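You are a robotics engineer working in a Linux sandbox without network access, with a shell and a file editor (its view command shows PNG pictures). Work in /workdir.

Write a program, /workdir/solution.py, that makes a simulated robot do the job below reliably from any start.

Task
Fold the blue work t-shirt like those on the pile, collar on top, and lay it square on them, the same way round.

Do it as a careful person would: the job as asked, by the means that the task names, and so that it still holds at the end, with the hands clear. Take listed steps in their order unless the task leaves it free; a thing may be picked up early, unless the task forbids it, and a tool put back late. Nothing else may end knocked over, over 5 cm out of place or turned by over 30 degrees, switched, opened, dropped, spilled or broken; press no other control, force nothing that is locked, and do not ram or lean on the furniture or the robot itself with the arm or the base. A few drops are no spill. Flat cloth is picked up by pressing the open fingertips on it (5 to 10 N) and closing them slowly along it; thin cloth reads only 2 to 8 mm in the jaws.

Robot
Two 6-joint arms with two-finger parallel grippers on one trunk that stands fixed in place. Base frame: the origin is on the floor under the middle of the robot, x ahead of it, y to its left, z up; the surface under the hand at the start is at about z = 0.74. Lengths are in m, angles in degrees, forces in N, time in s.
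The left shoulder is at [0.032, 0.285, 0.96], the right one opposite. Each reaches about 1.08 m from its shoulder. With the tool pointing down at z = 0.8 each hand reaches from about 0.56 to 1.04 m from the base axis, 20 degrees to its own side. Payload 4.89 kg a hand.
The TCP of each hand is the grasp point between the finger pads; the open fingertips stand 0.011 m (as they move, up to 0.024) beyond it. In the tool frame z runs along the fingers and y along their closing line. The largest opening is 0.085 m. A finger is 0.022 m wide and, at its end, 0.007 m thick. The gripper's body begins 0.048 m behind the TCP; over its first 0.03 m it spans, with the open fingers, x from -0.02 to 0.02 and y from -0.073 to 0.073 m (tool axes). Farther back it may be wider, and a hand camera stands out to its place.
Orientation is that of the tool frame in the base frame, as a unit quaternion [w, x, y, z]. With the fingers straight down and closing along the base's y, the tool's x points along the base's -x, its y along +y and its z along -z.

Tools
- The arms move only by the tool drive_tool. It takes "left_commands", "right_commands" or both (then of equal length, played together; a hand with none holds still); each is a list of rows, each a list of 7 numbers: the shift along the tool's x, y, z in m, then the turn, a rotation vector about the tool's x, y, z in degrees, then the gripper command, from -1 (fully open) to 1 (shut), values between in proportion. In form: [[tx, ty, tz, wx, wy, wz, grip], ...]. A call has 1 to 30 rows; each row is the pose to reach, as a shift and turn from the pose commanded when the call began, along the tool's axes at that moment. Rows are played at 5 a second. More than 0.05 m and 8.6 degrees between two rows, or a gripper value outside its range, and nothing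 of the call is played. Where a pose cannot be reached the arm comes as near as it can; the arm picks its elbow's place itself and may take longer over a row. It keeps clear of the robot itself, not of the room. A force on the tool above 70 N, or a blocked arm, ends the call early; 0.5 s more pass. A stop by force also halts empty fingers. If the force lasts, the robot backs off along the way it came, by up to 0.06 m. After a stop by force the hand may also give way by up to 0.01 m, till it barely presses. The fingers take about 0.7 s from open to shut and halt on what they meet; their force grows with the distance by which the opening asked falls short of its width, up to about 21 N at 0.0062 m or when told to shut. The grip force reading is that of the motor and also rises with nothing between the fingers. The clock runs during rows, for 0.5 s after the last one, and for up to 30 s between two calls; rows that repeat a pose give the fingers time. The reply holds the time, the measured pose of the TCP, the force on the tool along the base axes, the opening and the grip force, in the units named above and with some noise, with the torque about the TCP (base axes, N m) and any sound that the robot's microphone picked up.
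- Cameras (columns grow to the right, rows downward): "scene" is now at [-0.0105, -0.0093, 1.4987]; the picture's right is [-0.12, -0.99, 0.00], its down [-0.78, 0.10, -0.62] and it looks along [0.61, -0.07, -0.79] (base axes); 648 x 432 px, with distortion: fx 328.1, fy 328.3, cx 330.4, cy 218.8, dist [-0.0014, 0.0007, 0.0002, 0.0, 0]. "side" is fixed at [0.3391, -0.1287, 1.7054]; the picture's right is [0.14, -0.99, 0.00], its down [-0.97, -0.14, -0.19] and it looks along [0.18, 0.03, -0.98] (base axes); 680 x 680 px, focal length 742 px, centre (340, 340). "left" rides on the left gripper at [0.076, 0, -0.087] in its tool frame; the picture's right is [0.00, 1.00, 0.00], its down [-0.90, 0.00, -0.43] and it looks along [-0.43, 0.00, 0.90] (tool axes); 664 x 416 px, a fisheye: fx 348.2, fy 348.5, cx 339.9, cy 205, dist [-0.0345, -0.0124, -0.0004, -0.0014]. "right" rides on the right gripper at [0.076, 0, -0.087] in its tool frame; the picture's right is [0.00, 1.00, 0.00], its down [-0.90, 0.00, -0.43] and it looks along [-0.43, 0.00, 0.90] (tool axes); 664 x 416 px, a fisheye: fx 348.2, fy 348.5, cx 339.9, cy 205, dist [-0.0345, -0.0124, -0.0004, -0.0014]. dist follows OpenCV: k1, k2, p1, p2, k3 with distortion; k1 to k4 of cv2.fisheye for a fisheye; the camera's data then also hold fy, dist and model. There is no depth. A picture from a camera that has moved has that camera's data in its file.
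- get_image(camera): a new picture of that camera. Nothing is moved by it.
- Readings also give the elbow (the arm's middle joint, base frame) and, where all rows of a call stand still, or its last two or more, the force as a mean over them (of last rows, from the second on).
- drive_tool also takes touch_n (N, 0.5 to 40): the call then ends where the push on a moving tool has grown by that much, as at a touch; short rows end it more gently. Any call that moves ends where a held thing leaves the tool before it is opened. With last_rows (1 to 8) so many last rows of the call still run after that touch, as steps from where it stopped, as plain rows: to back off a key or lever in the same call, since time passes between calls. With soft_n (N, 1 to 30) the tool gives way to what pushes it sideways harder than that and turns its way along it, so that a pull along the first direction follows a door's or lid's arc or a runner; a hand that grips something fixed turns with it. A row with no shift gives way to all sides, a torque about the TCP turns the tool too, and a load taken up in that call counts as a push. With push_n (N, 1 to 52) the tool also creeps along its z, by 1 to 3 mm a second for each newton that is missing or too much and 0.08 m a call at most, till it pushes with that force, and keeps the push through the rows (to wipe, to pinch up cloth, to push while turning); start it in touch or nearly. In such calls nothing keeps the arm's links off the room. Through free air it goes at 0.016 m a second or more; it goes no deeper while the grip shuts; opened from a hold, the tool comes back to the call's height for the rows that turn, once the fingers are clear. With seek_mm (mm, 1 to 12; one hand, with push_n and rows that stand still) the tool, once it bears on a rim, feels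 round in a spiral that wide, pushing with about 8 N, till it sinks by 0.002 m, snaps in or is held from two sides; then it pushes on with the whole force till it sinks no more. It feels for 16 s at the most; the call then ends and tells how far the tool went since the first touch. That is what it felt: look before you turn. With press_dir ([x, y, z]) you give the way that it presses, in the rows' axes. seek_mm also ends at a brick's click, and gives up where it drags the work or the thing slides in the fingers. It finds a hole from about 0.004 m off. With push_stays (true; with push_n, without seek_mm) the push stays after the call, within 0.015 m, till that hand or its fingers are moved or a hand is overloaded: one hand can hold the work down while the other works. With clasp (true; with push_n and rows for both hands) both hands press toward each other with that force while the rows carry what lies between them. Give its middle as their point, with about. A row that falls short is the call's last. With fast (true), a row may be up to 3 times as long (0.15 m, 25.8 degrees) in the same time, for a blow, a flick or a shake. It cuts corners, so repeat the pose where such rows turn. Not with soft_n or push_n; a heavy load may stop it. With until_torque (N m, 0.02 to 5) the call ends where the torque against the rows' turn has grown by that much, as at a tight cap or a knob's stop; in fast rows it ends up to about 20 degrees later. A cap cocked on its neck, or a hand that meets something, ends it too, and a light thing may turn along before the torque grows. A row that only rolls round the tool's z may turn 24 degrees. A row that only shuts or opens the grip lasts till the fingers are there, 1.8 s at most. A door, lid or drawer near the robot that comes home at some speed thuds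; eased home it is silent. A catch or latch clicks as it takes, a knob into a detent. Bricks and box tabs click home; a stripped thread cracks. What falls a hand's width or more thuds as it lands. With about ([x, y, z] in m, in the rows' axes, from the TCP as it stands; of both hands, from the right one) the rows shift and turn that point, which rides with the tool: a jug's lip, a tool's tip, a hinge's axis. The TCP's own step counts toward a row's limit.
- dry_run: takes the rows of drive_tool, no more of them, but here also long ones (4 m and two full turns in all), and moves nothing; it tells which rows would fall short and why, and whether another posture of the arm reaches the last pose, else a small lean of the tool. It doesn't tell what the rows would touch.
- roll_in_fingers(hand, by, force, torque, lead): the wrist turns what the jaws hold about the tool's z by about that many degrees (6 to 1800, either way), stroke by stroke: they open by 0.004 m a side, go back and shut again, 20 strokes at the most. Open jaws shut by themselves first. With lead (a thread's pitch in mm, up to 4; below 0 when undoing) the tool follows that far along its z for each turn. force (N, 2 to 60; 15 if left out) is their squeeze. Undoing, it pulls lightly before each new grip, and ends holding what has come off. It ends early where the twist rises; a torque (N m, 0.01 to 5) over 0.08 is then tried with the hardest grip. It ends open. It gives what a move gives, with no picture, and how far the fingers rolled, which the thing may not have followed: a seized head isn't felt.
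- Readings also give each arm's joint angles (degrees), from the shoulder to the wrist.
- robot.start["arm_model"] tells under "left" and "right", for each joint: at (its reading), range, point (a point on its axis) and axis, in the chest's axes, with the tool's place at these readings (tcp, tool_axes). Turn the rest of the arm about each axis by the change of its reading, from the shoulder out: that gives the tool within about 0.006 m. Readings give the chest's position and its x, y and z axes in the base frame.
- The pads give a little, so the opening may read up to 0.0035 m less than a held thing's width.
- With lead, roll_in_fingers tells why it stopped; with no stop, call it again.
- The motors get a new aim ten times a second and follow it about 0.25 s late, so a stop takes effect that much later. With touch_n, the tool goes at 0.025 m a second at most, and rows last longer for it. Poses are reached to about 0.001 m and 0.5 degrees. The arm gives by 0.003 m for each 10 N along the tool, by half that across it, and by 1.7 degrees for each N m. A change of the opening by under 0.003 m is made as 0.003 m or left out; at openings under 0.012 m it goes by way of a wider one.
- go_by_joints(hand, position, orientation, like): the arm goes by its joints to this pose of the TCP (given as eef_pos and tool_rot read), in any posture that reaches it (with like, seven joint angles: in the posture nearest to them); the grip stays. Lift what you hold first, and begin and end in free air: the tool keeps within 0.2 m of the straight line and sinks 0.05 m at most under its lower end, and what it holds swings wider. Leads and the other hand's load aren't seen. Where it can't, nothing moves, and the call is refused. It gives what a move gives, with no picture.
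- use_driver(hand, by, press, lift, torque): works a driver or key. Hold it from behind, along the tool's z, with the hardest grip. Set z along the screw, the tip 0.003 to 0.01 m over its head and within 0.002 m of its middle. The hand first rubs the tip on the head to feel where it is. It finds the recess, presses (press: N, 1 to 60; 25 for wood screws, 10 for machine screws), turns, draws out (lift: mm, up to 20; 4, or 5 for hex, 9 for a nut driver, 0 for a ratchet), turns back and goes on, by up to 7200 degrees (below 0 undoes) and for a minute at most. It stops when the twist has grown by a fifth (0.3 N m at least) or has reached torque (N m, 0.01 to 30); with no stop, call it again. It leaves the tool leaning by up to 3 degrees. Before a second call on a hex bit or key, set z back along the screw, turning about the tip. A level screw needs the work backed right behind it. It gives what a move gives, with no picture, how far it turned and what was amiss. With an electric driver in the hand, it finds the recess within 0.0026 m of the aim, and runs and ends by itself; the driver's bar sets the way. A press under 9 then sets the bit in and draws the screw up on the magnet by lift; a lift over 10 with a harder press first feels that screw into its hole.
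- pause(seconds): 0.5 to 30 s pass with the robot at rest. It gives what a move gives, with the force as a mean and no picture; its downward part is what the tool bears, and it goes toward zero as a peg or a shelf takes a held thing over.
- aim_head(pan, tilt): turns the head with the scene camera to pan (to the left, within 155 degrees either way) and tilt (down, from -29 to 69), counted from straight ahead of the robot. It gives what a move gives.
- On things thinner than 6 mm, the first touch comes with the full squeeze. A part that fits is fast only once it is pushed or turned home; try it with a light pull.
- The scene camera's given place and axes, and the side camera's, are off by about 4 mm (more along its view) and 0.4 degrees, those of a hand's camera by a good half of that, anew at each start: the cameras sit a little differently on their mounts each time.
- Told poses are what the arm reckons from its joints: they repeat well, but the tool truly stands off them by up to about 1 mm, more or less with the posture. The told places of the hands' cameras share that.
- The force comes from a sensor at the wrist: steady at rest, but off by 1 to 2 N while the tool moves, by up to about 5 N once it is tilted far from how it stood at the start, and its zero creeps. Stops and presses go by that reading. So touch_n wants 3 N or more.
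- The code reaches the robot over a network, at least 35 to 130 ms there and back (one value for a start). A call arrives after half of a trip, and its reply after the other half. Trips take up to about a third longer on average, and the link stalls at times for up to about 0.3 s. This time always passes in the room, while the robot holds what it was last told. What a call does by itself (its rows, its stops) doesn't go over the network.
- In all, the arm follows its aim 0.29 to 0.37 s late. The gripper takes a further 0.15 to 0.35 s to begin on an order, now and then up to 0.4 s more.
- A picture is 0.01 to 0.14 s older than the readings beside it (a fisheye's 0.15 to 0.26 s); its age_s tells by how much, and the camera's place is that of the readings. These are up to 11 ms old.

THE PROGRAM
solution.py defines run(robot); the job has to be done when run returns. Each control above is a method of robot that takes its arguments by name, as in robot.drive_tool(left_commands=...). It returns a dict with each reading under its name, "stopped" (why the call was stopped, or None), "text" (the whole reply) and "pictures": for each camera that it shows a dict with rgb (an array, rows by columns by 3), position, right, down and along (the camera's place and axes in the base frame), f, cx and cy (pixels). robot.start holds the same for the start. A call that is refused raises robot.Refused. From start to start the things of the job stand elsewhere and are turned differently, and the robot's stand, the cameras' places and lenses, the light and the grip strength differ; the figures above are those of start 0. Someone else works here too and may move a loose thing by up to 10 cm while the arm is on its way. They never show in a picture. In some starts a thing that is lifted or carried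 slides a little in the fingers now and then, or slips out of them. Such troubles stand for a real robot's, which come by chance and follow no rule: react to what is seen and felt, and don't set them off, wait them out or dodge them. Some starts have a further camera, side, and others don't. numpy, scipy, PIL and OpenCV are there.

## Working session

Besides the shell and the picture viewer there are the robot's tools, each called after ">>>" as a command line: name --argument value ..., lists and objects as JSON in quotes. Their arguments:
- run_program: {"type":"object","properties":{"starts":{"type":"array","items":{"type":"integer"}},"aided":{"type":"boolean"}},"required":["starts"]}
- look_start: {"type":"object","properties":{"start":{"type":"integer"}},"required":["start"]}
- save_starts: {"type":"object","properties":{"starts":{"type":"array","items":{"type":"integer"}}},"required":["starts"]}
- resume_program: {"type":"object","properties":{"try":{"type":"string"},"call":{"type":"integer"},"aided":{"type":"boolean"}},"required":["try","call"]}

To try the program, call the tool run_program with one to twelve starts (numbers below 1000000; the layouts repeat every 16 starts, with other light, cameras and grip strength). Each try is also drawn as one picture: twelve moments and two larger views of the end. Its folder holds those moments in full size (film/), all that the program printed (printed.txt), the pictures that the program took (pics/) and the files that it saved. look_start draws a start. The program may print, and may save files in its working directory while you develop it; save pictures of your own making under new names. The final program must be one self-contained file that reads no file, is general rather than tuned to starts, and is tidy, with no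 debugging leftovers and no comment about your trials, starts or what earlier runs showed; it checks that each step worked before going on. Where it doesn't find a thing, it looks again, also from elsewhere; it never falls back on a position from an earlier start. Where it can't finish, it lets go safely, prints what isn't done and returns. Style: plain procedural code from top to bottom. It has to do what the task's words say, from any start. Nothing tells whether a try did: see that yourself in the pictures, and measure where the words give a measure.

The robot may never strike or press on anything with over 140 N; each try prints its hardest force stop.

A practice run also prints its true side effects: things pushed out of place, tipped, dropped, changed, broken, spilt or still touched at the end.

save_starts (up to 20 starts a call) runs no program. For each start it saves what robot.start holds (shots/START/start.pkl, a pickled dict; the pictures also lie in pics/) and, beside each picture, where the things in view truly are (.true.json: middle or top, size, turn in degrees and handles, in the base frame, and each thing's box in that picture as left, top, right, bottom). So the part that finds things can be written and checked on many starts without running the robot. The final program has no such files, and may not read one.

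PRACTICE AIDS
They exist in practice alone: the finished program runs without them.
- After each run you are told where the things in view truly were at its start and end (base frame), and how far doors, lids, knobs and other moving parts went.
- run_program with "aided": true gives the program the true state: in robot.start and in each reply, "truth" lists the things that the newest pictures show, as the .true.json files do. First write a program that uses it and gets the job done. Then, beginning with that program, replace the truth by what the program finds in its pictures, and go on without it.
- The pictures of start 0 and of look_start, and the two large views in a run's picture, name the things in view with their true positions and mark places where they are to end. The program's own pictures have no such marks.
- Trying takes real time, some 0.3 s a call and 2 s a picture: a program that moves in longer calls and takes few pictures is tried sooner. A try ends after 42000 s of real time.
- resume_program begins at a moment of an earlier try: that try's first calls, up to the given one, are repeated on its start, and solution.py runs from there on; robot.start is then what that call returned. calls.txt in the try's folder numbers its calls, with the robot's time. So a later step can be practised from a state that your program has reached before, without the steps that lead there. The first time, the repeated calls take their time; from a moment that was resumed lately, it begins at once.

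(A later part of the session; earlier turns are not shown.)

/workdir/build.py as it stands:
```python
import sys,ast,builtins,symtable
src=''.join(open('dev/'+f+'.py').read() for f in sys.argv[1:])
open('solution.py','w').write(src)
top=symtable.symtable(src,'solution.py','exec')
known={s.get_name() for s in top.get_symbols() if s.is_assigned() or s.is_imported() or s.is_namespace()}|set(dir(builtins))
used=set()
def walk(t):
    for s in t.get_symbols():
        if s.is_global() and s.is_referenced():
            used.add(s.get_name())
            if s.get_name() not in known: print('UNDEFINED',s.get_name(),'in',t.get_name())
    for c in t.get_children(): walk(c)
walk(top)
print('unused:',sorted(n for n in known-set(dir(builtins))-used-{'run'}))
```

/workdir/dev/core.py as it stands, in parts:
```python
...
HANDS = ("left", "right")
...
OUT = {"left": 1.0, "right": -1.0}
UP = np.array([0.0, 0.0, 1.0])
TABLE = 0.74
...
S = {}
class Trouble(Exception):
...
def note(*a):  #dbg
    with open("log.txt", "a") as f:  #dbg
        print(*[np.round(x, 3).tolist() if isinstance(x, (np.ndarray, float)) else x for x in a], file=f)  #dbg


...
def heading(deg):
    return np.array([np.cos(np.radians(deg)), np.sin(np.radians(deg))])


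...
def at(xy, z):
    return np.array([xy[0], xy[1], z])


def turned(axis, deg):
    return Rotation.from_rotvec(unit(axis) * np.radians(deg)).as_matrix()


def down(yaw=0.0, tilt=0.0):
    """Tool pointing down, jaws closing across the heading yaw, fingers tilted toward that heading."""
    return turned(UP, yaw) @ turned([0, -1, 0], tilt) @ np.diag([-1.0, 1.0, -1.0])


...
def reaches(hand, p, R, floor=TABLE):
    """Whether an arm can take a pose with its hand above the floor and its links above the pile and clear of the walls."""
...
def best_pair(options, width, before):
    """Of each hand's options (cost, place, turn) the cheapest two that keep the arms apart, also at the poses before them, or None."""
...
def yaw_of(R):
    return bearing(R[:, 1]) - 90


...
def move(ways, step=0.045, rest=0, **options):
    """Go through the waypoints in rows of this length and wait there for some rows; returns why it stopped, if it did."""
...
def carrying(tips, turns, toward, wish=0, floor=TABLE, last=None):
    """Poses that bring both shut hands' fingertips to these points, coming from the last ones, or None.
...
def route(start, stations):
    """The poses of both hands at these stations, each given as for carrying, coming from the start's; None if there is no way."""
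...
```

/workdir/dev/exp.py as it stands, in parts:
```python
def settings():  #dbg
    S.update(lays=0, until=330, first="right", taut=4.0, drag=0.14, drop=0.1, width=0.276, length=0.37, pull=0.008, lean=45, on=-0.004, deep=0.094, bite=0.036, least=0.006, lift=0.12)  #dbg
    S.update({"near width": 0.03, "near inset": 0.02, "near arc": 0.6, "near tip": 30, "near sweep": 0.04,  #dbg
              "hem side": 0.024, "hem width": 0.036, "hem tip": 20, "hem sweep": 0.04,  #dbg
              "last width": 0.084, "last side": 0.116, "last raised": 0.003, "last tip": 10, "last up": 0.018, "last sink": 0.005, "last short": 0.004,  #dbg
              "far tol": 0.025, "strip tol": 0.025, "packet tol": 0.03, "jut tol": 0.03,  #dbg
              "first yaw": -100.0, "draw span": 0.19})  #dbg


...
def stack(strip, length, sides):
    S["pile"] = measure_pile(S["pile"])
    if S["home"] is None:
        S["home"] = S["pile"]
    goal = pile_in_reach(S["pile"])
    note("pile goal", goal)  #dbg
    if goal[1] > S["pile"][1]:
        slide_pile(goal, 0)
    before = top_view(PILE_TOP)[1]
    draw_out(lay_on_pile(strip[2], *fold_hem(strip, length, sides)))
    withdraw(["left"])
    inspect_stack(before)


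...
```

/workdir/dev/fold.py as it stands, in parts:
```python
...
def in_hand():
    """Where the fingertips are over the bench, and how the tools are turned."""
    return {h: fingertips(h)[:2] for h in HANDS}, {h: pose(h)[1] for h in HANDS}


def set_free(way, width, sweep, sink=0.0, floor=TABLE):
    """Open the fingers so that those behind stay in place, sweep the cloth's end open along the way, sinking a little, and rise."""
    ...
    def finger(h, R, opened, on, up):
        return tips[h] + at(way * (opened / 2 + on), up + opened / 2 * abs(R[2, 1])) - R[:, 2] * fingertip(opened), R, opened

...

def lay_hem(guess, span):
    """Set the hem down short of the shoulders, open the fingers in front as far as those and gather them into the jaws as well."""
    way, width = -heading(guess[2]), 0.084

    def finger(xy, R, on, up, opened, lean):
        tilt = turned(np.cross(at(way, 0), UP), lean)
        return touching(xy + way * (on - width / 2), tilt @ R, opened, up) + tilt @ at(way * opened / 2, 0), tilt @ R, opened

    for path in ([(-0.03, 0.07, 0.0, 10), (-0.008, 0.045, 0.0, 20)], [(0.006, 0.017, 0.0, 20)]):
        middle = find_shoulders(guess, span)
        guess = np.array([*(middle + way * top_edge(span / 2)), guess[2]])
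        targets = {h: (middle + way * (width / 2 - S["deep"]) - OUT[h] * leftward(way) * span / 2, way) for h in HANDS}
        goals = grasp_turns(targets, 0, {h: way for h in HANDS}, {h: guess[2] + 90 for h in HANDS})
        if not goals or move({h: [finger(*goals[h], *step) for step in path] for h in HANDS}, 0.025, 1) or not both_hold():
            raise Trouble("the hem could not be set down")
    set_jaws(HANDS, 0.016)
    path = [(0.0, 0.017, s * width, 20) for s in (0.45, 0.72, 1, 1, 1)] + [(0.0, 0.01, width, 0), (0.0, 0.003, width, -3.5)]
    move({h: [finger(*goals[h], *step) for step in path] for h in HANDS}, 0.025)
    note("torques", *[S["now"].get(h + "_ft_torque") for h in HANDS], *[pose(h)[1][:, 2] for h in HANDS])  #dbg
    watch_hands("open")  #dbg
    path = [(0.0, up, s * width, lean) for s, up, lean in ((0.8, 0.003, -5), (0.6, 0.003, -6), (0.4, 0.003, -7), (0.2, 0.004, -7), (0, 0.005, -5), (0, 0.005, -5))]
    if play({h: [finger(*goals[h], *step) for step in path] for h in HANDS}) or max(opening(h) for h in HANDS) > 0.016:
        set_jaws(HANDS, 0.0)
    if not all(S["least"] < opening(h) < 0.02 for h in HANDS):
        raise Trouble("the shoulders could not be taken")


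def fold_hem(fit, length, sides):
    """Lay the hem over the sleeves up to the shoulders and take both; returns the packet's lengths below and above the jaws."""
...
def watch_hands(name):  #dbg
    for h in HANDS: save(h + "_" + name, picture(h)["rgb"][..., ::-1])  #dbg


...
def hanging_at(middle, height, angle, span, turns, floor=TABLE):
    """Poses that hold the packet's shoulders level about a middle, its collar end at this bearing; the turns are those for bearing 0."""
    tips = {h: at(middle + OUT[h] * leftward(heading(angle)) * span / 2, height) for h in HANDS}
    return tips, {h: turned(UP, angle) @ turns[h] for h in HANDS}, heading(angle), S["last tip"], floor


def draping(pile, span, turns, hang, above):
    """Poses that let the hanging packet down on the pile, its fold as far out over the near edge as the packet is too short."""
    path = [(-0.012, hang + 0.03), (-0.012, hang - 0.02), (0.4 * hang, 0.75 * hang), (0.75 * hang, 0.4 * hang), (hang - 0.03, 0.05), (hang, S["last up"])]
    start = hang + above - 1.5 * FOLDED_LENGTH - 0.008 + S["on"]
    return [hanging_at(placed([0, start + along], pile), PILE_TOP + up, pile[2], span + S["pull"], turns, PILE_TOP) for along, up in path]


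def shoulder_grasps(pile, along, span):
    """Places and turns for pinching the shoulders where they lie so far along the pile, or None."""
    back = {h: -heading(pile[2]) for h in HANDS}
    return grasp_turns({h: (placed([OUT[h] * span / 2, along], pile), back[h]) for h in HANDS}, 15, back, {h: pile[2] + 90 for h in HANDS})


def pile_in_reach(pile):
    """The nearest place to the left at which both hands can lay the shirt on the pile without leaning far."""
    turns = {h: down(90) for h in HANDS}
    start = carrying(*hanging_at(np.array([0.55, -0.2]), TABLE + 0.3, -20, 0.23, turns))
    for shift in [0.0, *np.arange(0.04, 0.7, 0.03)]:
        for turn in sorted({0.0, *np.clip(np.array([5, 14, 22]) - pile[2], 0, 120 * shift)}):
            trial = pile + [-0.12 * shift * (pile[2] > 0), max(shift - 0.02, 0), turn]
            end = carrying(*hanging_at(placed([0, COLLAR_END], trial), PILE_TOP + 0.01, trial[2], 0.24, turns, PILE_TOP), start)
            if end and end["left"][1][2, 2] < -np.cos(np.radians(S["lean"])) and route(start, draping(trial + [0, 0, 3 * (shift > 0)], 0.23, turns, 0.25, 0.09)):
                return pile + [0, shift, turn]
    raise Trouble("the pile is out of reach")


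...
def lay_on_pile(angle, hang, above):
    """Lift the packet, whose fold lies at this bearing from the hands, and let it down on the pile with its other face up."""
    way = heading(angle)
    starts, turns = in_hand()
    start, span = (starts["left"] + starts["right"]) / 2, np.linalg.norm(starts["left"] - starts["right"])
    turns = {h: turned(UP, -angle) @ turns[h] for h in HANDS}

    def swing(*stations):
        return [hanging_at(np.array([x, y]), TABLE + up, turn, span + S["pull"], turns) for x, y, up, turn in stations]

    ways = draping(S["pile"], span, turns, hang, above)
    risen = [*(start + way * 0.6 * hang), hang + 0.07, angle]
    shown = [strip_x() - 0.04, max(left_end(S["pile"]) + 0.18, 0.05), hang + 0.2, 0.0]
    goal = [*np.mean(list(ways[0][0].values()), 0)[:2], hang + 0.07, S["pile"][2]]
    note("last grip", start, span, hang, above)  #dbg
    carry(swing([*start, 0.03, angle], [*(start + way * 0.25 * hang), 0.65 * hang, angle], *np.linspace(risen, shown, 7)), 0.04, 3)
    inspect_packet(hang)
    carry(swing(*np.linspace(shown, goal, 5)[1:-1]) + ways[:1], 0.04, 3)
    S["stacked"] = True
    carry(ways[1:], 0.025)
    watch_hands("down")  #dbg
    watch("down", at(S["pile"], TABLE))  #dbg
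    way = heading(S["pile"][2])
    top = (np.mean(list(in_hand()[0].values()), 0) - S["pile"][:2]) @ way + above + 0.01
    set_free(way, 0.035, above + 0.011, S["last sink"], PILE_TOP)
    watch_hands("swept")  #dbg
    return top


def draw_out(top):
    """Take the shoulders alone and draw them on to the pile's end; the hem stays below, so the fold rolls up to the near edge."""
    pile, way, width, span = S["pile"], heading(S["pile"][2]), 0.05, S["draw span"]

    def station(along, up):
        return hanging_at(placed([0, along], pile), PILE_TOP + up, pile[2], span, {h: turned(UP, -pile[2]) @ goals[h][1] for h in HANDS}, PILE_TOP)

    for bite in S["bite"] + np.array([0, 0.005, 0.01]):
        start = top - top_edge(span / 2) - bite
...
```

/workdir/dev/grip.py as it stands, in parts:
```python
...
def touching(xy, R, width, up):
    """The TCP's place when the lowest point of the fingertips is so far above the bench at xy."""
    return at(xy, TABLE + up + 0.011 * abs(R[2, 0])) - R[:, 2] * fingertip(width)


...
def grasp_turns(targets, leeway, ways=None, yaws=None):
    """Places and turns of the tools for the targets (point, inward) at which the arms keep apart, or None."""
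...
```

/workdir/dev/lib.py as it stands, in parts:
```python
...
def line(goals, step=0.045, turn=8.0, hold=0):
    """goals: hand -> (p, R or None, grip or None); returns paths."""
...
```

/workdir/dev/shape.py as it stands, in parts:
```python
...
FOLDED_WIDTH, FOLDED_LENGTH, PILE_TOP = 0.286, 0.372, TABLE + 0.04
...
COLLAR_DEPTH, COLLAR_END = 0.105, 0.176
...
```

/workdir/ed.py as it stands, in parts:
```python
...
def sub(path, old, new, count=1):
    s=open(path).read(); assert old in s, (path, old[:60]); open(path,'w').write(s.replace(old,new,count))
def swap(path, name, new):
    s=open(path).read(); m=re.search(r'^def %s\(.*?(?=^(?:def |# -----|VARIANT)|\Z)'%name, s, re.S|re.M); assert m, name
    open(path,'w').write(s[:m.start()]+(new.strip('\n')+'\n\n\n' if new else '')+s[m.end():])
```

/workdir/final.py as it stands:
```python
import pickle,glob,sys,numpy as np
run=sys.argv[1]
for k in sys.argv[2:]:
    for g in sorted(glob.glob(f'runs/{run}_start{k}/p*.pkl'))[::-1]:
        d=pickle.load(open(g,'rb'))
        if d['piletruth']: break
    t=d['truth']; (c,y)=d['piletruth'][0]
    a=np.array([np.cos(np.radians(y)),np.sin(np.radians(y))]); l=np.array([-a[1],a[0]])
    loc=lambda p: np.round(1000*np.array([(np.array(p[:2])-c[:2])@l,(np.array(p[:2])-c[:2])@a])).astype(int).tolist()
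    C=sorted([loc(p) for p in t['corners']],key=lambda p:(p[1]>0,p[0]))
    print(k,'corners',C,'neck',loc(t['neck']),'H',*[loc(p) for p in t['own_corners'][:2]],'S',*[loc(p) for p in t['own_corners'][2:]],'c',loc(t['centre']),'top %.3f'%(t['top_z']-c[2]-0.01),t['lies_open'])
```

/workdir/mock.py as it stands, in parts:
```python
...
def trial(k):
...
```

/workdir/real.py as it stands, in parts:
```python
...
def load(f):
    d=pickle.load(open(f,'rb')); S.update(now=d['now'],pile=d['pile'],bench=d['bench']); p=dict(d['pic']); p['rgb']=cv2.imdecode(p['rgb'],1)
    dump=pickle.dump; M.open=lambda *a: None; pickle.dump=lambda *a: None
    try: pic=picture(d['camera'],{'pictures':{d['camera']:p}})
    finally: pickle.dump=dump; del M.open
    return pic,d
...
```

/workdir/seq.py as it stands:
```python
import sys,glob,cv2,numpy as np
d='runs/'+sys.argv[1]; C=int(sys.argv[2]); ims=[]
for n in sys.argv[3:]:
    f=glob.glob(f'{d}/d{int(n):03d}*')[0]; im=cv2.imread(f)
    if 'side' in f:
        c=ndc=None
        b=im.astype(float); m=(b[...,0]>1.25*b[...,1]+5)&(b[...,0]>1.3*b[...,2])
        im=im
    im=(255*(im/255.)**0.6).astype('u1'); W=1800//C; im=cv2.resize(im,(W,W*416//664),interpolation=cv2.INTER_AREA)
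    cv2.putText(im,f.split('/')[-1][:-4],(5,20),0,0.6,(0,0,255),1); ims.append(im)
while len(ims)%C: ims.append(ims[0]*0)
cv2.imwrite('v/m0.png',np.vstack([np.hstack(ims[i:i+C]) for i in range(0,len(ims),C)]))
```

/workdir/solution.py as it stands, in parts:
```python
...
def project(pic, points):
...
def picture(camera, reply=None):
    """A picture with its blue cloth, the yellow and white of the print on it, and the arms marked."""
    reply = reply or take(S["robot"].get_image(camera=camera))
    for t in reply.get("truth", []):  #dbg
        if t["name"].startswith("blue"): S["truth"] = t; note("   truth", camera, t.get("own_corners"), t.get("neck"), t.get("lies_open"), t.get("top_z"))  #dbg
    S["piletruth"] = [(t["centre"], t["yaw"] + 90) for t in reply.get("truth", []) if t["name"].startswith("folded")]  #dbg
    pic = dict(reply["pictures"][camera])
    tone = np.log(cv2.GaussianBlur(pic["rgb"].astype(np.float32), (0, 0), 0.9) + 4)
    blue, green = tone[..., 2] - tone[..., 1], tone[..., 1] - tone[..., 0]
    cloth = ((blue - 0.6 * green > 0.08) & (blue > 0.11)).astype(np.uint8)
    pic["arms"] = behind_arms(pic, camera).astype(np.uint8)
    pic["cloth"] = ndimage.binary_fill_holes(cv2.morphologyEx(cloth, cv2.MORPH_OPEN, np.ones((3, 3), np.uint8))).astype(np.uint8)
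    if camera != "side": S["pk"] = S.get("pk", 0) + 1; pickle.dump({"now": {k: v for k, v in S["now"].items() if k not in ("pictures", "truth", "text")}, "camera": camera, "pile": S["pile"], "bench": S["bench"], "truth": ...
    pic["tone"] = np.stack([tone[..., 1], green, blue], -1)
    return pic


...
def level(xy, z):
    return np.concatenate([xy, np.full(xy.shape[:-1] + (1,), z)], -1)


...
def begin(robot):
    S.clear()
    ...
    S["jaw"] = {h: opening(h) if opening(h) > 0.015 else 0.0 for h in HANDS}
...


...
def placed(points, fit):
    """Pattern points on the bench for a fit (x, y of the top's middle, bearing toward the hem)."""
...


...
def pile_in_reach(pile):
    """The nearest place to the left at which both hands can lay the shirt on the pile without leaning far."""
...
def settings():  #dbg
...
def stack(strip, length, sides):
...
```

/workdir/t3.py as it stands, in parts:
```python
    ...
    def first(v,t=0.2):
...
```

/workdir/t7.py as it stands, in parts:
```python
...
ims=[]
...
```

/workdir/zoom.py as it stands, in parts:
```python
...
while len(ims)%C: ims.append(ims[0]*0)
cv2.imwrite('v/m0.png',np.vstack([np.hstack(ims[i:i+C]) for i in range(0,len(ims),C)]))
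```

```bash
cd /workdir && export OMP_NUM_THREADS=1 OPENBLAS_NUM_THREADS=1 && cat real.py && cat > ends.py <<'E'
# rectified views of the finished pile in the true pile frame
import sys,glob,pickle,numpy as np,cv2
import solution as s
run=sys.argv[1]; ims=[]
for k in sys.argv[2:]:
    ds=[pickle.load(open(g,'rb')) for g in sorted(glob.glob(f'runs/{run}_start{k}/p*right.pkl'))[-2:]]
    c,y=ds[-1]['piletruth'][0]; fit=[c[0],c[1],y]
    ds.sort(key=lambda d:-d['pos'][2]); col=[]
    for d,z,al in ((ds[1],0.783,np.arange(0.23,0.03,-0.001)),(ds[0],0.80,np.arange(0.03,-0.23,-0.001))):
        pic=dict(d['pic']); pic['rgb']=cv2.imdecode(pic['rgb'],1)
        P=np.stack(np.meshgrid(np.arange(0.2,-0.2,-0.001),al),-1)
        u,v,ok=s.project(pic,s.level(s.placed(P,fit),z))
        col.append(cv2.remap(pic['rgb'][...,::-1].copy(),u.astype('f4'),v.astype('f4'),cv2.INTER_CUBIC))
    im=(255*(np.vstack(col)/255.)**0.6).astype('u1')[:460]
    for w,l,colr in ((143,186,(0,0,255)),):
        for x in range(200-w,200+w,6): im[230-l,x]=im[230+l,x]=colr
        for r in range(230-l,230+l,6): im[r,200-w]=im[r,200+w]=colr
    for a in range(-220,230,10): cv2.line(im,(0,230-a),(12 if a%50 else 25,230-a),(0,0,0),1)
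    cv2.putText(im,k,(30,18),0,0.6,(0,0,255),1); ims.append(im)
C=min(4,len(ims))
while len(ims)%C: ims.append(ims[0]*0)
out=np.vstack([np.hstack(ims[i:i+C]) for i in range(0,len(ims),C)])
f=min(1900/out.shape[1],2)
cv2.imwrite('v/m0.png',cv2.resize(out,None,fx=f,fy=f,interpolation=cv2.INTER_CUBIC))
E
python3 ends.py 026 33 40 47 36 44 38 42 46
```

```text
import pickle, glob, sys
import solution as M
from solution import *
M.note=lambda *a: None
M.save=lambda *a: None
def load(f):
    d=pickle.load(open(f,'rb')); S.update(now=d['now'],pile=d['pile'],bench=d['bench']); p=dict(d['pic']); p['rgb']=cv2.imdecode(p['rgb'],1)
    dump=pickle.dump; M.open=lambda *a: None; pickle.dump=lambda *a: None
    try: pic=picture(d['camera'],{'pictures':{d['camera']:p}})
    finally: pickle.dump=dump; del M.open
    return pic,d
def before(run,word,count=1):
    """the last pictures before each log line that starts with word"""
    out=[]; last=[]
    for l in open(f'runs/{run}/log.txt'):
        if l.startswith('   pic'): _,k,c=l.split(); last.append(f'runs/{run}/p{int(k):03d}_{c}.pkl')
        if l.startswith(word): out.append((l.strip(),last[-count:]))
    return out
```

View /workdir/v/m0.png

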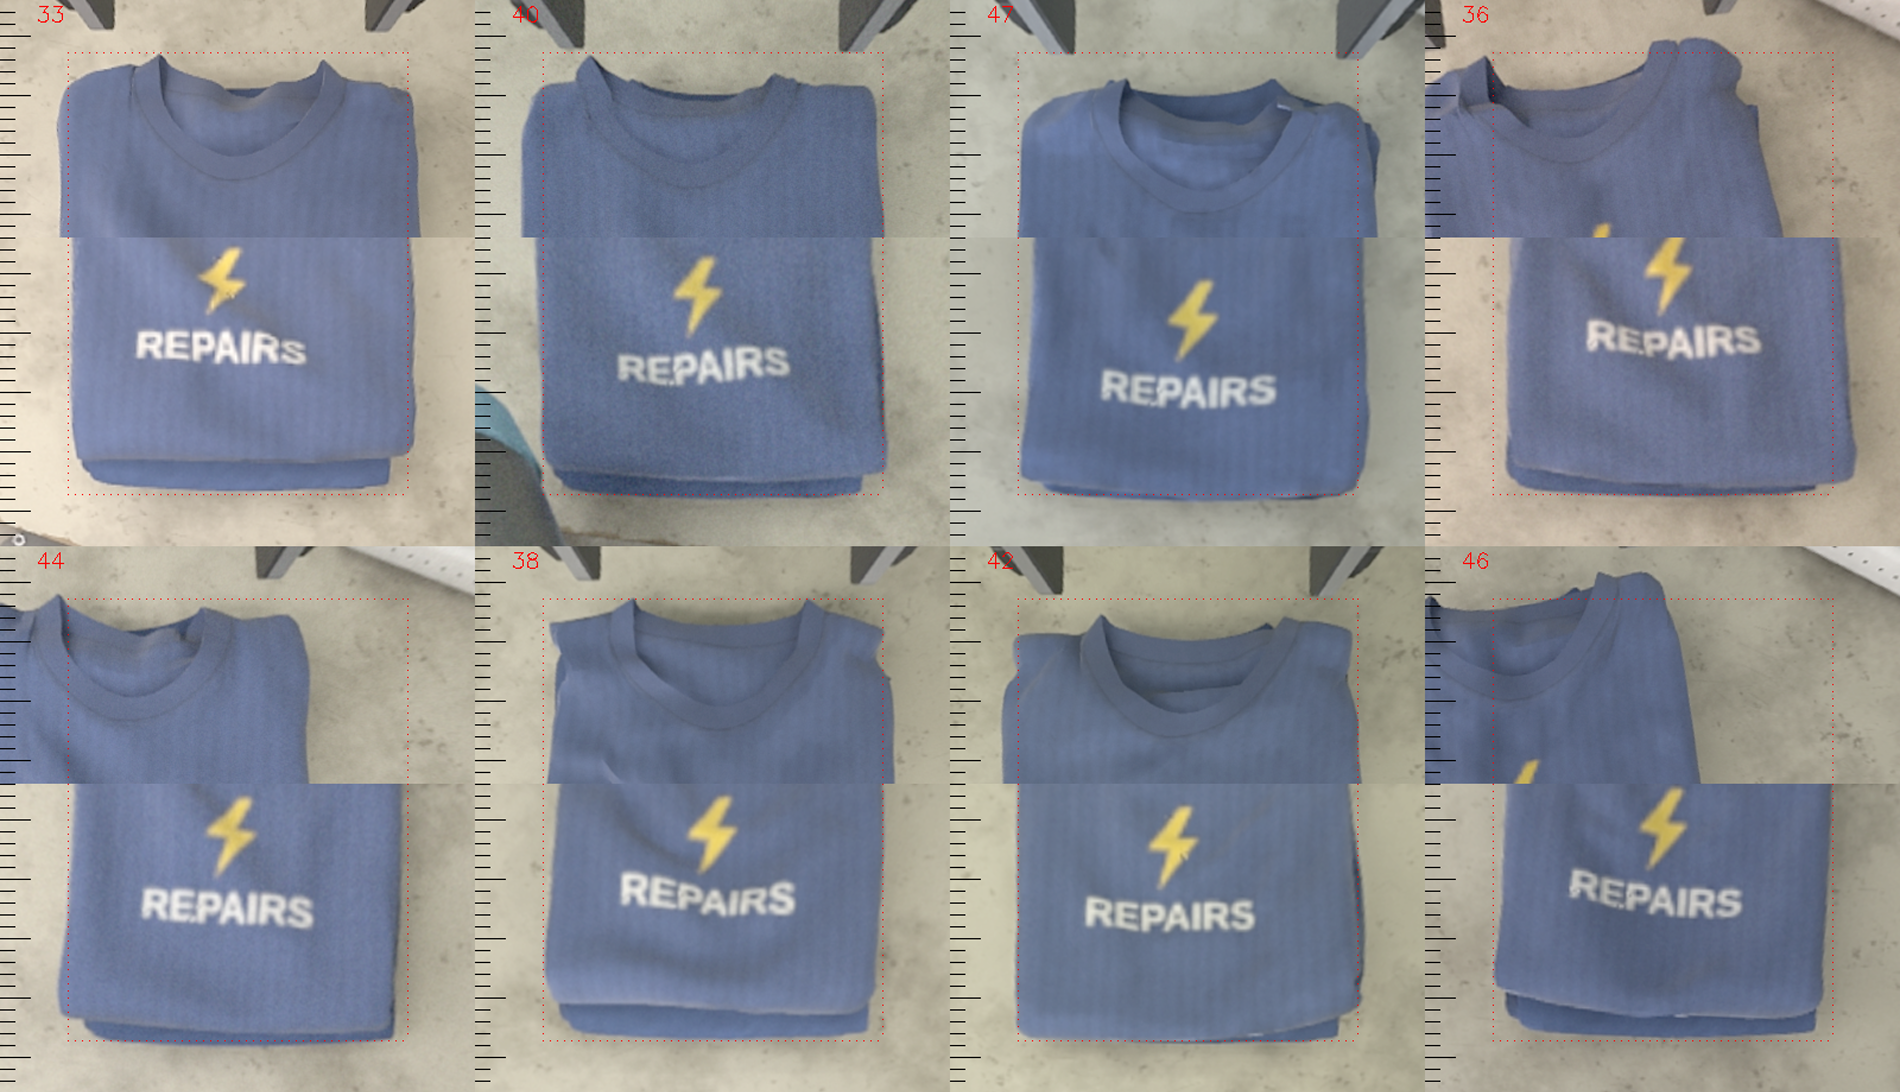

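```bash
cd /workdir && export OMP_NUM_THREADS=1 OPENBLAS_NUM_THREADS=1 && mkdir -p old/dev029 && cp dev/*.py old/dev029/ && cat ed.py && cat sim/r5.py && PYTHONPATH=. python3 - <<'E'
from ed import sub, swap
f='dev/fold.py'
swap(f,'shoulder_grasps','''def stroke_turns(pile):
    """The tools' turns with which both hands can put their fingertips on the pile's shoulders, one behind the other, or None."""
    ways = {h: heading(pile[2]) for h in HANDS}
    goals = grasp_turns({h: (placed([OUT[h] * S["stroke side"], 0.135], pile), ways[h]) for h in HANDS}, 0, ways, {h: pile[2] + 90 for h in HANDS})
    return goals and {h: goals[h][1] for h in HANDS}
''')
swap(f,'draw_out','''def smooth_out(first):
    """Unroll the collar end in two strokes, the first from so far along the pile: the near fingers hold the shirt down, the far ones go on."""
    pile, turns = S["pile"], stroke_turns(S["pile"])
    if not turns:
        raise Trouble("a place is out of reach")
    note("strokes", first, *[f"{h} {turns[h][:, 2].round(2)} {yaw_of(turns[h]):.0f}" for h in HANDS])  #dbg
    for along, press, leans in ((first, S["press"][0], S["leans"][0]), (first + 0.075, S["press"][1], S["leans"][1])):
        path = [(0.085, 0.004, 10), (0.03, 0.004, 10), (press, 0.004, 10)]
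        path += [(press, opened, lean) for opened, lean in zip((0.02, 0.036, 0.052, 0.068, 0.085, 0.085, 0.085), leans)] + [(0.03, 0.085, 0), (0.085, 0.085, 0)]
        for part in (path[:3], path[3:-2], path[-2:]):
            if move({h: [rear_finger(placed([OUT[h] * S["stroke side"], along], pile), heading(pile[2]), turns[h], PILE_TOP - TABLE + up, opened, lean)
                         for up, opened, lean in part] for h in HANDS}, 0.03):
                raise Trouble("the collar could not be stroked out")
            watch_hands("stroke")  #dbg
''')
sub(f,'''def lay_hem(guess, span):''','''def rear_finger(xy, way, R, up, opened, lean):
    """The row that puts the fingertip which is behind along the way so high over xy, the one in front raised by the lean."""
    tilt = turned(np.cross(at(way, 0), UP), lean)
    return touching(xy, tilt @ R, opened, up) + tilt @ at(way * opened / 2, 0), tilt @ R, opened


def lay_hem(guess, span):''')
sub(f,'''    def finger(xy, R, on, up, opened, lean):
        tilt = turned(np.cross(at(way, 0), UP), lean)
        return touching(xy + way * (on - width / 2), tilt @ R, opened, up) + tilt @ at(way * opened / 2, 0), tilt @ R, opened
''','''    def finger(xy, R, on, *rest):
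        return rear_finger(xy + way * (on - width / 2), way, R, *rest)
''')
sub(f,'''    start = hang + above - 1.5 * FOLDED_LENGTH - 0.008 + S["on"]
''','''    start = S["on"] - (hang + above) / 2
''')
sub(f,'''down on the pile, its fold as far out over the near edge as the packet is too short.''','''down on the pile, its fold first.''')
sub(f,'''            end = carrying(*hanging_at(placed([0, COLLAR_END], trial), PILE_TOP + 0.01, trial[2], 0.24, turns, PILE_TOP), start)
            if end and end["left"][1][2, 2] < -np.cos(np.radians(S["lean"])) and route(start, draping(trial + [0, 0, 3 * (shift > 0)], 0.23, turns, 0.25, 0.09)):''',
'''            if stroke_turns(trial) and route(start, draping(trial + [0, 0, 3 * (shift > 0)], 0.23, turns, 0.25, 0.11)):''')
sub(f,'''    top = (np.mean(list(in_hand()[0].values()), 0) - S["pile"][:2]) @ way + above + 0.01
    set_free(way, 0.035, above + 0.011, S["last sink"], PILE_TOP)
    watch_hands("swept")  #dbg
    return top
''','''    jaws = (np.mean(list(in_hand()[0].values()), 0) - S["pile"][:2]) @ way
    set_free(way, 0.035, 0.035, -0.012, PILE_TOP)
    watch_hands("swept")  #dbg
    smooth_out(jaws + 0.07 - S["deep"])
''')
sub('dev/exp.py','draw_out(lay_on_pile(strip[2], *fold_hem(strip, length, sides)))','lay_on_pile(strip[2], *fold_hem(strip, length, sides))')
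sub('dev/exp.py','on=-0.004, deep=0.094','on=0.004, deep=0.12')
sub('dev/exp.py','"hem width": 0.036','"hem width": 0.03')
sub('dev/exp.py','"draw span": 0.19','"stroke side": 0.103, "press": (0.004, 0.001), "leans": ((10, 10, 10, 9, 8, 8, 8), (10, 7, 5, 3, 2, 2, 2))')
E
python3 build.py core shape survey grip spread fold exp res
```

```text
import re
def sub(path, old, new, count=1):
    s=open(path).read(); assert old in s, (path, old[:60]); open(path,'w').write(s.replace(old,new,count))
def swap(path, name, new):
    s=open(path).read(); m=re.search(r'^def %s\(.*?(?=^(?:def |# -----|VARIANT)|\Z)'%name, s, re.S|re.M); assert m, name
    open(path,'w').write(s[:m.start()]+(new.strip('\n')+'\n\n\n' if new else '')+s[m.end():])
from bot import *
import traceback
def one(seed):
    G,b,S=prepare(seed,**{**params(14),"mu_self":0.5}); t0=time.time(); G['print']=lambda *a,**k:k and print(*a,**k)
    def spread():
        G['withdraw'](G['HANDS']); top=max(S['room']+0.675,min(0.3,S['bench']['left']-0.08)); S['until']=0
        S.update({'strip tol':1,'jut tol':1,'least':0.002})
        if len(sys.argv)>1 and '=' in sys.argv[1]: S.update(eval(sys.argv[1].replace('=',':')))
        c=b.c; a,d=c.U[:,0].copy(),c.U[:,1]; z=np.full(len(a),T+0.0013); h=0.14; a=-a
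        m=a>h; z[m]+=0.003; a[m]=2*h-a[m]
        x=max(G['lay_start']()+0.14,S['bench']['front']+0.03)+0.372; c.X[:,0]=x+a; c.X[:,1]=top-d; c.X[:,2]=z; c.V[:]=0; c.still=0; b.idle(1); S['shirt']=np.array([x,top-0.3])
        r=G['inspect_side'](np.array([x,top,-90.]))
        return r[0],r[1],r[2],G['edge_line'](r[3],np.array([0,-1.]))
    G['spread_out']=spread
    fc=G['find_collar']; k=[0]
    def collar():
        try: fc()
        except G['Trouble']: pass
        k[0]+=1; return np.array([0,0.17])
    G['find_collar']=collar
    for n in ('inspect_strip','lay_on_pile',): hook(G,n,before=lambda *a,n=n:b.snap(n,size=0.75,px=200))
    try: G['run'](b)
    except Exception: b.warn.insert(0,traceback.format_exc()[-150:])
    tr=[l[:75].strip() for l in open('log.txt') if l.startswith(('TROUBLE','sweep 0','no grasp','travel','packet')) and not l.startswith('sweep 0.04 ')]
    b.snap('end',b.pile[:2],0.75,200); b.film+=b.film[-1:]*3; return b.film[:3],f'{seed} t={b.t:.0f} real={time.time()-t0:.0f} {b.warn[:2]} {tr}'
batch(one,[int(a) for a in sys.argv[1:] if '=' not in a],-9)
unused: ['TIME_LIMIT']
```

```bash
cd /workdir && export OMP_NUM_THREADS=1 OPENBLAS_NUM_THREADS=1 && cat > reach.py <<'E'
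import sys,time,pickle,numpy as np
import solution as s
S=s.S; s.note=lambda *a:None
P={0:(0.542,-0.512,-89),1:(0.465,-0.241,-71),2:(0.532,-0.461,-87),3:(0.775,-0.39,-92),4:(0.82,-0.407,-74),5:(0.538,-0.479,-95),6:(0.538,-0.295,-103),7:(0.562,-0.878,-107),8:(0.42,-0.468,-83),9:(0.607,-0.564,-104),10:(0.64,-0.262,-100),11:(0.626,-0.464,-73),12:(0.743,-0.481,-77),13:(0.592,-0.432,-77),14:(0.727,-0.581,-73),15:(0.574,-0.375,-77)}
F=[.26,.2,.25,.55,.5,.21,.26,.31,.21,.36,.3,.31,.4,.25,.4,.25]
class R: start=pickle.load(open('shots/0/start.pkl','rb'))
s.begin(R); s.settings()
for k,p in P.items():
    S['bench']={'front':F[k],'back':F[k]+0.79,'left':0.8}; pile=np.array([p[0],p[1],p[2]+90.]); t=time.time()
    g=s.pile_in_reach(pile); T=s.stroke_turns(g)
    print(k,(g-pile).round(2),[T[h][:,2].round(2).tolist() for h in T] if T else None,round(time.time()-t,1))
E
python3 reach.py
```

```text
0 [0.   0.04 0.  ] [[0.01, -0.64, -0.77], [0.0, 0.0, -1.0]] 0.4
1 [0. 0. 0.] [[0.06, -0.16, -0.98], [0.0, 0.0, -1.0]] 0.4
2 [0. 0. 0.] [[0.03, -0.5, -0.87], [0.0, 0.0, -1.0]] 0.4
3 [ 0.    0.13 15.6 ] [[0.15, -0.62, -0.77], [0.0, 0.0, -1.0]] 0.5
4 [0.   0.13 6.  ] None 0.5
5 [0.   0.04 0.  ] [[-0.06, -0.64, -0.77], [0.0, 0.0, -1.0]] 0.4
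6 [0. 0. 0.] [[-0.04, -0.17, -0.98], [0.0, 0.0, -1.0]] 0.4
7 [ 0.   0.4 22. ] [[0.06, -0.64, -0.77], [0.0, 0.0, -1.0]] 1.4
8 [0. 0. 0.] [[0.02, -0.17, -0.98], [0.0, 0.0, -1.0]] 0.6
9 [ 0.    0.16 19.  ] [[0.04, -0.5, -0.87], [0.0, 0.0, -1.0]] 0.5
10 [0. 0. 0.] [[-0.09, -0.49, -0.87], [0.0, 0.0, -1.0]] 0.4
11 [0. 0. 0.] [[0.15, -0.48, -0.87], [0.0, 0.0, -1.0]] 0.4
12 [0.  0.1 9. ] [[0.24, -0.6, -0.77], [0.0, 0.0, -1.0]] 0.5
13 [0. 0. 0.] [[0.11, -0.49, -0.87], [0.0, 0.0, -1.0]] 0.4
14 [0.   0.16 5.  ] [[0.24, -0.6, -0.77], [0.0, 0.0, -1.0]] 0.5
15 [0. 0. 0.] [[0.04, -0.17, -0.98], [0.0, 0.0, -1.0]] 0.4
```

```bash
cd /workdir && export OMP_NUM_THREADS=1 OPENBLAS_NUM_THREADS=1 && PYTHONPATH=. python3 - <<'E'
from ed import sub, swap
f='dev/fold.py'
swap(f,'stroke_turns','''def stroke_turns(pile, along):
    """The tools' turns with which both hands can put their fingertips so far along the pile, one behind the other, or None."""
    options = {}
    for h in HANDS:
        turns = [(abs(tilt), down(pile[2] + 90, tilt)) for tilt in range(-45, 46, 5)]
        turns = [(cost, touching(placed([OUT[h] * S["stroke side"], along], pile), R, 0.085, PILE_TOP - TABLE), R) for cost, R in turns]
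        options[h] = [(cost, p, R) for cost, p, R in turns if all(reaches(h, p + up * UP, R, PILE_TOP) for up in (0, 0.085))]
    poses = best_pair(options, 0.085, lambda h, p, R: (p - at(0.12 * heading(pile[2]), 0), R))
    return poses and {h: poses[h][1] for h in HANDS}
''')
sub(f,'stroke_turns(S["pile"])','stroke_turns(S["pile"], first + 0.118)')
sub(f,'stroke_turns(trial)','stroke_turns(trial, 0.15)')
E
python3 build.py core shape survey grip spread fold exp res; sed -i 's/s.stroke_turns(g)/s.stroke_turns(g,0.137)/' reach.py; python3 reach.py; cd sim && python3 r5.py 5 4
```

```text
unused: ['TIME_LIMIT']
0 [0.   0.04 0.  ] [[0.01, -0.57, -0.82], [0.0, 0.0, -1.0]] 0.4
1 [0. 0. 0.] [[0.0, 0.0, -1.0], [0.0, 0.0, -1.0]] 0.4
2 [0. 0. 0.] [[0.02, -0.42, -0.91], [0.0, 0.0, -1.0]] 0.4
3 [ 0.    0.13 15.6 ] [[0.12, -0.49, -0.87], [0.0, 0.0, -1.0]] 0.5
4 [0.  0.1 6. ] [[0.26, -0.66, -0.71], [0.19, -0.46, -0.87]] 0.5
5 [0.   0.04 0.  ] [[-0.05, -0.57, -0.82], [0.0, 0.0, -1.0]] 0.4
6 [0. 0. 0.] [[-0.02, -0.08, -1.0], [0.0, 0.0, -1.0]] 0.4
7 [ 0.   0.4 22. ] [[0.05, -0.57, -0.82], [0.0, 0.0, -1.0]] 1.9
8 [0. 0. 0.] [[0.01, -0.09, -1.0], [0.0, 0.0, -1.0]] 0.6
9 [ 0.    0.16 19.  ] [[0.04, -0.42, -0.91], [0.0, 0.0, -1.0]] 0.5
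10 [0. 0. 0.] [[-0.09, -0.49, -0.87], [0.0, 0.0, -1.0]] 0.4
11 [0. 0. 0.] [[0.15, -0.48, -0.87], [0.0, 0.0, -1.0]] 0.4
12 [0.  0.1 9. ] [[0.21, -0.53, -0.82], [0.0, 0.0, -1.0]] 0.5
13 [0. 0. 0.] [[0.08, -0.33, -0.94], [0.0, 0.0, -1.0]] 0.4
14 [0.   0.16 5.  ] [[0.24, -0.6, -0.77], [0.0, 0.0, -1.0]] 0.5
15 [0. 0. 0.] [[0.02, -0.08, -1.0], [0.0, 0.0, -1.0]] 0.4
5 t=121 real=30 [] ['packet -0.138 0.124 hang 0.238 [0.152, 0.152, 0.148, 0.146, 0.142, 0.142, 0', 'sweep 0.035 left [-0.11 -0.33 -0.94] [ 0.05 -0.35 -0.94] right [-0.09  0.01']
4 t=122 real=32 [] ['packet -0.138 0.138 hang 0.236 [0.166, 0.172, 0.17, 0.172, 0.168, 0.166, 0.', 'sweep 0.035 left [ 0.14 -0.13 -0.98] [ 0.3  -0.07 -0.95] right [-0.08 -0.03']
```

>>> resume_program --try "021_start5" --call 102 --aided true

```text
start 5: the program ran to its end; ended at 254 s after 75 calls; force stops 0; side effects: none; picture: runs/030_start5/film.png
truly, at the start (base frame, m): blue work t-shirt middle [0.486, 0.077, 0.781], its own corners (two of the hem, then the upper outer ends) [[0.345, 0.098, 0.742], [0.483, 0.095, 0.741], [0.414, -0.013, 0.743], [0.405, 0.144, 0.741]], the middle of its top edge [0.626, 0.091, 0.749], 13% lying open; folded blue work t-shirt middle [0.538, -0.479, 0.769], turned -95.0 degrees; folded blue work t-shirt middle [0.554, -0.482, 0.749], turned -98.0 degrees
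truly, at the end (base frame, m): blue work t-shirt middle [0.533, -0.447, 0.791], its own corners (two of the hem, then the upper outer ends) [[0.655, -0.356, 0.796], [0.66, -0.511, 0.787], [0.578, -0.391, 0.784], [0.607, -0.502, 0.793]], the middle of its top edge [0.711, -0.469, 0.784], 29% lying open; folded blue work t-shirt middle [0.537, -0.443, 0.769], turned -94.0 degrees; folded blue work t-shirt middle [0.553, -0.45, 0.749], turned -97.0 degrees
Trouble: the collar does not lie over that of the shirt below
```

```bash
cd /workdir && export OMP_NUM_THREADS=1 OPENBLAS_NUM_THREADS=1; python3 final.py 030 5; grep -v "^   pic\|^   truth" runs/030_start5/log.txt | cut -c1-220 | tail -62; ls runs/030_start5/d* | sed 's/.*\///' | tr '\n' ' '; python3 seq.py 030_start5 4 9 12 10 11 $(seq 14 29)
```

```text
5 corners [[-140, -155], [134, -165], [-115, 182], [129, 156]] neck [-14, 175] H [95, 112] [-59, 127] S [55, 37] [-54, 74] c [-4, -4] top 0.045 0.29
t=160.7 n=3 real=1 | l [0.64  0.304 1.01 ] F[0.2, 0.0, -0.1] w=0.0851 | r [ 0.633 -0.186  1.01 ] F[0.3, -0.4, 0.1] w=0.0851
strip side 1 [(0.07, 0.125), (0.12, 0.132), (0.16, 0.133), (0.21, 0.131), (0.25, 0.132), (0.5, 0.135), (0.54, 0.136), (0.58, 0.135), (0.62, 0.136)]
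strip side -1 [(0.07, -0.15), (0.12, -0.149), (0.16, -0.15), (0.21, -0.149), (0.25, -0.147), (0.3, -0.147), (0.54, -0.148), (0.58, -0.146), (0.62, -0.143)]
strip [0.632, 0.454, -90.305] length 0.679 width 0.281
halves [0.135, 0.139, 0.14, 0.142, 0.144]
t=163.9 n=10 real=1 | l [0.64  0.304 1.009] F[0.2, 0.3, 0.3] w=0.0851 | r [ 0.37  -0.465  1.136] F[1.2, 0.2, 0.1] w=0.0851
pile seen [0.54, -0.482, -4.913] 0.266 [([0.538, -0.479, 0.769], -5.0), ([0.554, -0.482, 0.749], -8.0)]
pile goal [0.54, -0.442, -4.913]
t=166.7 n=8 real=1 | l [0.64  0.304 1.009] F[0.2, 0.4, 0.4] w=0.0851 | r [ 0.525 -0.672  0.874] F[0.4, -0.1, 0.4] w=0.0805
t=169.7 n=12 real=2 | l [0.64  0.304 1.009] F[0.1, 0.2, 0.1] w=0.0851 | r [ 0.527 -0.596  0.759] F[0.9, -2.1, 0.3] w=0.0805
t=171.4 n=5 real=1 | l [0.64  0.304 1.009] F[-0.2, 0.3, 0.6] w=0.0851 | r [ 0.523 -0.635  0.913] F[0.5, -0.4, 0.0] w=0.0805
t=173.9 n=9 real=1 | l [0.64  0.304 1.009] F[-0.1, 0.2, 0.3] w=0.0851 | r [ 0.371 -0.428  1.14 ] F[0.1, -0.3, 0.2] w=0.0851
pile seen [0.539, -0.446, -3.67] 0.262 [([0.536, -0.443, 0.769], -4.0), ([0.553, -0.45, 0.749], -7.0)]
t=175.3 n=3 real=1 | l [0.64  0.304 1.009] F[0.1, -0.1, 0.2] w=0.0851 | r [ 0.369 -0.436  1.14 ] F[0.6, 0.0, 0.5] w=0.0851
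t=178.1 n=9 real=1 | l [ 0.741 -0.226  0.882] F[0.5, 0.2, 0.5] w=0.0453 | r [ 0.505 -0.224  0.883] F[0.7, -0.3, 0.7] w=0.0453
target left [0.745, -0.225] [0.005, 1.0] 0 -> [0.745, -0.223] [0.005, 1.0]
target right [0.513, -0.224] [0.005, 1.0] 0 -> [0.513, -0.231] [0.005, 1.0]
t=179.9 n=5 real=8 | l [ 0.741 -0.208  0.768] F[0.0, 0.0, 6.0] w=0.0304 | r [ 0.505 -0.215  0.769] F[-0.3, 0.0, 9.9] w=0.0308
t=182.2 n=5 real=27 | l [ 0.74  -0.194  0.768] F[0.3, -0.6, 9.5] w=0.0044 | r [ 0.505 -0.202  0.769] F[1.0, -3.9, 16.8] w=0.0032
t=185.0 n=1 real=31 | l [ 0.74  -0.194  0.768] F[-0.3, -0.7, 9.9] w=0.0044 | r [ 0.504 -0.202  0.77 ] F[0.5, -0.3, 0.4] w=0.0455
t=186.5 n=4 real=16 | l [ 0.74  -0.194  0.768] F[-1.2, 0.4, 11.1] w=0.0044 | r [ 0.51  -0.223  0.877] F[1.0, 0.1, 0.1] w=0.0455
target right [0.513, -0.224] [0.005, 1.0] 0 -> [0.513, -0.229] [0.005, 1.0]
t=188.9 n=5 real=26 | l [ 0.74  -0.194  0.768] F[-0.2, 0.5, 10.5] w=0.0044 | r [ 0.505 -0.209  0.768] F[1.5, 0.6, 10.7] w=0.0297
t=191.3 n=5 real=28 | l [ 0.74  -0.194  0.768] F[0.0, 0.3, 10.0] w=0.0044 | r [ 0.505 -0.195  0.769] F[0.4, -2.5, 15.3] w=0.0044
hem pull 0.124 left [ 0.18 -0.01 -0.98] -1 right [ 0.34 -0.   -0.94] -0
t=196.7 n=22 real=64 | l [0.75  0.132 0.84 ] F[-0.7, 0.2, 0.3] w=0.0039 | r [0.51  0.126 0.837] F[0.4, -0.1, 0.1] w=0.0044
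shoulders [0.754, 0.336] [0.52, 0.334] guess [0.631, 0.31]
t=198.8 n=6 real=24 | l [0.756 0.198 0.809] F[-0.2, -0.2, -0.2] w=0.0039 | r [0.522 0.198 0.809] F[1.0, -0.1, 1.4] w=0.0044
shoulders [0.753, 0.334] [0.521, 0.333] guess [0.637, 0.335]
t=200.3 n=3 real=20 | l [0.756 0.21  0.782] F[-0.7, -0.8, 2.0] w=0.0039 | r [0.52  0.212 0.78 ] F[1.3, -1.1, 3.0] w=0.0044
t=201.9 n=1 real=25 | l [0.756 0.21  0.782] F[-0.4, 0.5, 1.4] w=0.0161 | r [0.521 0.212 0.779] F[0.9, -0.1, 1.5] w=0.0163
t=205.5 n=9 real=49 | l [0.754 0.256 0.759] F[-2.2, 1.1, 11.9] w=0.0851 | r [0.522 0.258 0.757] F[1.6, 2.3, 9.6] w=0.0849
torques [0.01, -0.13, 0.02] [0.0, 0.1, -0.04] [-0.17, -0.063, -0.984] [0.002, -0.058, -0.998]
t=208.2 n=6 real=48 | l [0.757 0.214 0.773] F[-2.4, -1.9, 15.5] w=0.0115 | r [0.522 0.216 0.771] F[1.7, -2.6, 10.7] w=0.0108
last grip [0.637, 0.213] 0.23 0.24 0.117
t=214.8 n=27 real=117 | l [0.574 0.17  1.197] F[-0.3, -0.6, -0.2] w=0.0097 | r [ 0.575 -0.071  1.196] F[-0.2, 0.6, -1.0] w=0.0097
packet -0.136 0.138 hang 0.24 [0.246, 0.248, 0.25, 0.25, 0.248, 0.25, 0.25, 0.248, 0.246]
t=220.9 n=19 real=79 | l [ 0.364 -0.312  1.074] F[-0.4, -0.5, -0.8] w=0.0097 | r [ 0.348 -0.554  1.073] F[0.9, 1.2, -0.3] w=0.0097
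t=225.3 n=17 real=72 | l [ 0.607 -0.328  0.824] F[-4.0, -1.0, 5.8] w=0.0097 | r [ 0.597 -0.568  0.823] F[-1.9, 1.6, 2.9] w=0.0099
sweep 0.035 left [ 0.08 -0.18 -0.98] [ 0.25 -0.19 -0.95] right [-0.08  0.01 -1.  ] [-0.08  0.01 -1.  ]
t=229.9 n=10 real=43 | l [ 0.657 -0.331  0.873] F[0.6, 0.1, 0.1] w=0.0347 | r [ 0.65  -0.572  0.872] F[-0.2, -0.2, 0.5] w=0.0347
strokes 0.014 left [-0.03 -0.5  -0.87] 86 right [ 0.  0. -1.] 86
t=232.2 n=7 real=8 | l [ 0.558 -0.333  0.813] F[-1.0, 1.1, 4.3] w=0.0032 | r [ 0.543 -0.55   0.811] F[-1.9, 0.6, 10.0] w=0.0039
t=234.5 n=7 real=38 | l [ 0.599 -0.342  0.806] F[-4.0, 2.2, 5.7] w=0.0851 | r [ 0.585 -0.552  0.8  ] F[-5.1, 0.2, 8.5] w=0.0872
   >> stopped in row 3 (right hand): the held thing left the tool; the commanded pose is now the measured one
t=235.9 n=3 real=20 | l [ 0.603 -0.342  0.875] F[-0.9, 0.4, -0.5] w=0.0849 | r [ 0.589 -0.554  0.873] F[0.7, 0.5, 0.1] w=0.0851
t=236.8 n=1 real=13 | l [ 0.602 -0.342  0.88 ] F[-1.1, 0.8, -0.1] w=0.0849 | r [ 0.588 -0.552  0.876] F[-0.3, 0.0, -0.5] w=0.0851
t=238.6 n=5 real=15 | l [ 0.633 -0.337  0.813] F[-1.5, 1.7, 8.4] w=0.0037 | r [ 0.617 -0.555  0.811] F[0.5, -0.5, 9.9] w=0.0039
t=240.9 n=7 real=36 | l [ 0.675 -0.345  0.799] F[-5.5, 4.7, 11.0] w=0.0867 | r [ 0.661 -0.557  0.795] F[-6.7, -0.7, 21.8] w=0.0867
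   >> stopped in row 3 (right hand): the held thing left the tool; the commanded pose is now the measured one
t=242.3 n=3 real=16 | l [ 0.677 -0.347  0.866] F[-0.6, 0.7, -0.3] w=0.0851 | r [ 0.664 -0.557  0.861] F[0.3, 0.4, 0.1] w=0.0851
t=243.2 n=1 real=1 | l [ 0.676 -0.346  0.88 ] F[-0.6, 0.9, -0.3] w=0.0851 | r [ 0.663 -0.557  0.876] F[0.3, -0.4, 0.0] w=0.0851
t=247.1 n=14 real=2 | l [0.424 0.621 1.049] F[0.1, 0.1, 0.5] w=0.0453 | r [ 0.664 -0.557  0.876] F[-0.6, -0.3, 0.1] w=0.0851
t=249.6 n=9 real=1 | l [0.424 0.621 1.05 ] F[0.2, 0.4, 0.0] w=0.0453 | r [ 0.368 -0.436  1.14 ] F[0.5, -0.6, 0.0] w=0.0851
stack [-0.146, -0.19] [0.14, 0.17] print 930 1030 [-0.002, -0.042] [0.0, -0.076]
t=251.9 n=8 real=1 | l [0.424 0.621 1.05 ] F[-0.3, 0.3, 0.3] w=0.0453 | r [ 0.638 -0.453  0.939] F[-0.3, -0.6, 0.0] w=0.0851
collar [0.004, 0.204] 0.6523461
TROUBLE the collar does not lie over that of the shirt below
t=253.7 n=5 real=1 | l [0.421 0.62  1.049] F[0.3, 0.2, 0.7] w=0.0453 | r [ 0.42 -0.4   1.05] F[0.0, -0.2, 0.1] w=0.0453
d001_strip.png d002_pile.png d003_left_look.png d004_right_look.png d005_left_look.png d006_right_look.png d007_left_open.png d008_right_open.png d009_hang.png d010_left_down.png d011_right_down.png d012_head_down.png d013_side_down.png d014_left_swept.png d015_right_swept.png d016_left_stroke.png d017_right_stroke.png d018_left_stroke.png d019_right_stroke.png d020_left_stroke.png d021_right_stroke.png d022_left_stroke.png d023_right_stroke.png d024_left_stroke.png d025_right_stroke.png d026_left_stroke.png d027_right_stroke.png d028_pile.png d029_collar.png d030_head_end.png d031_side_end.png 
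```

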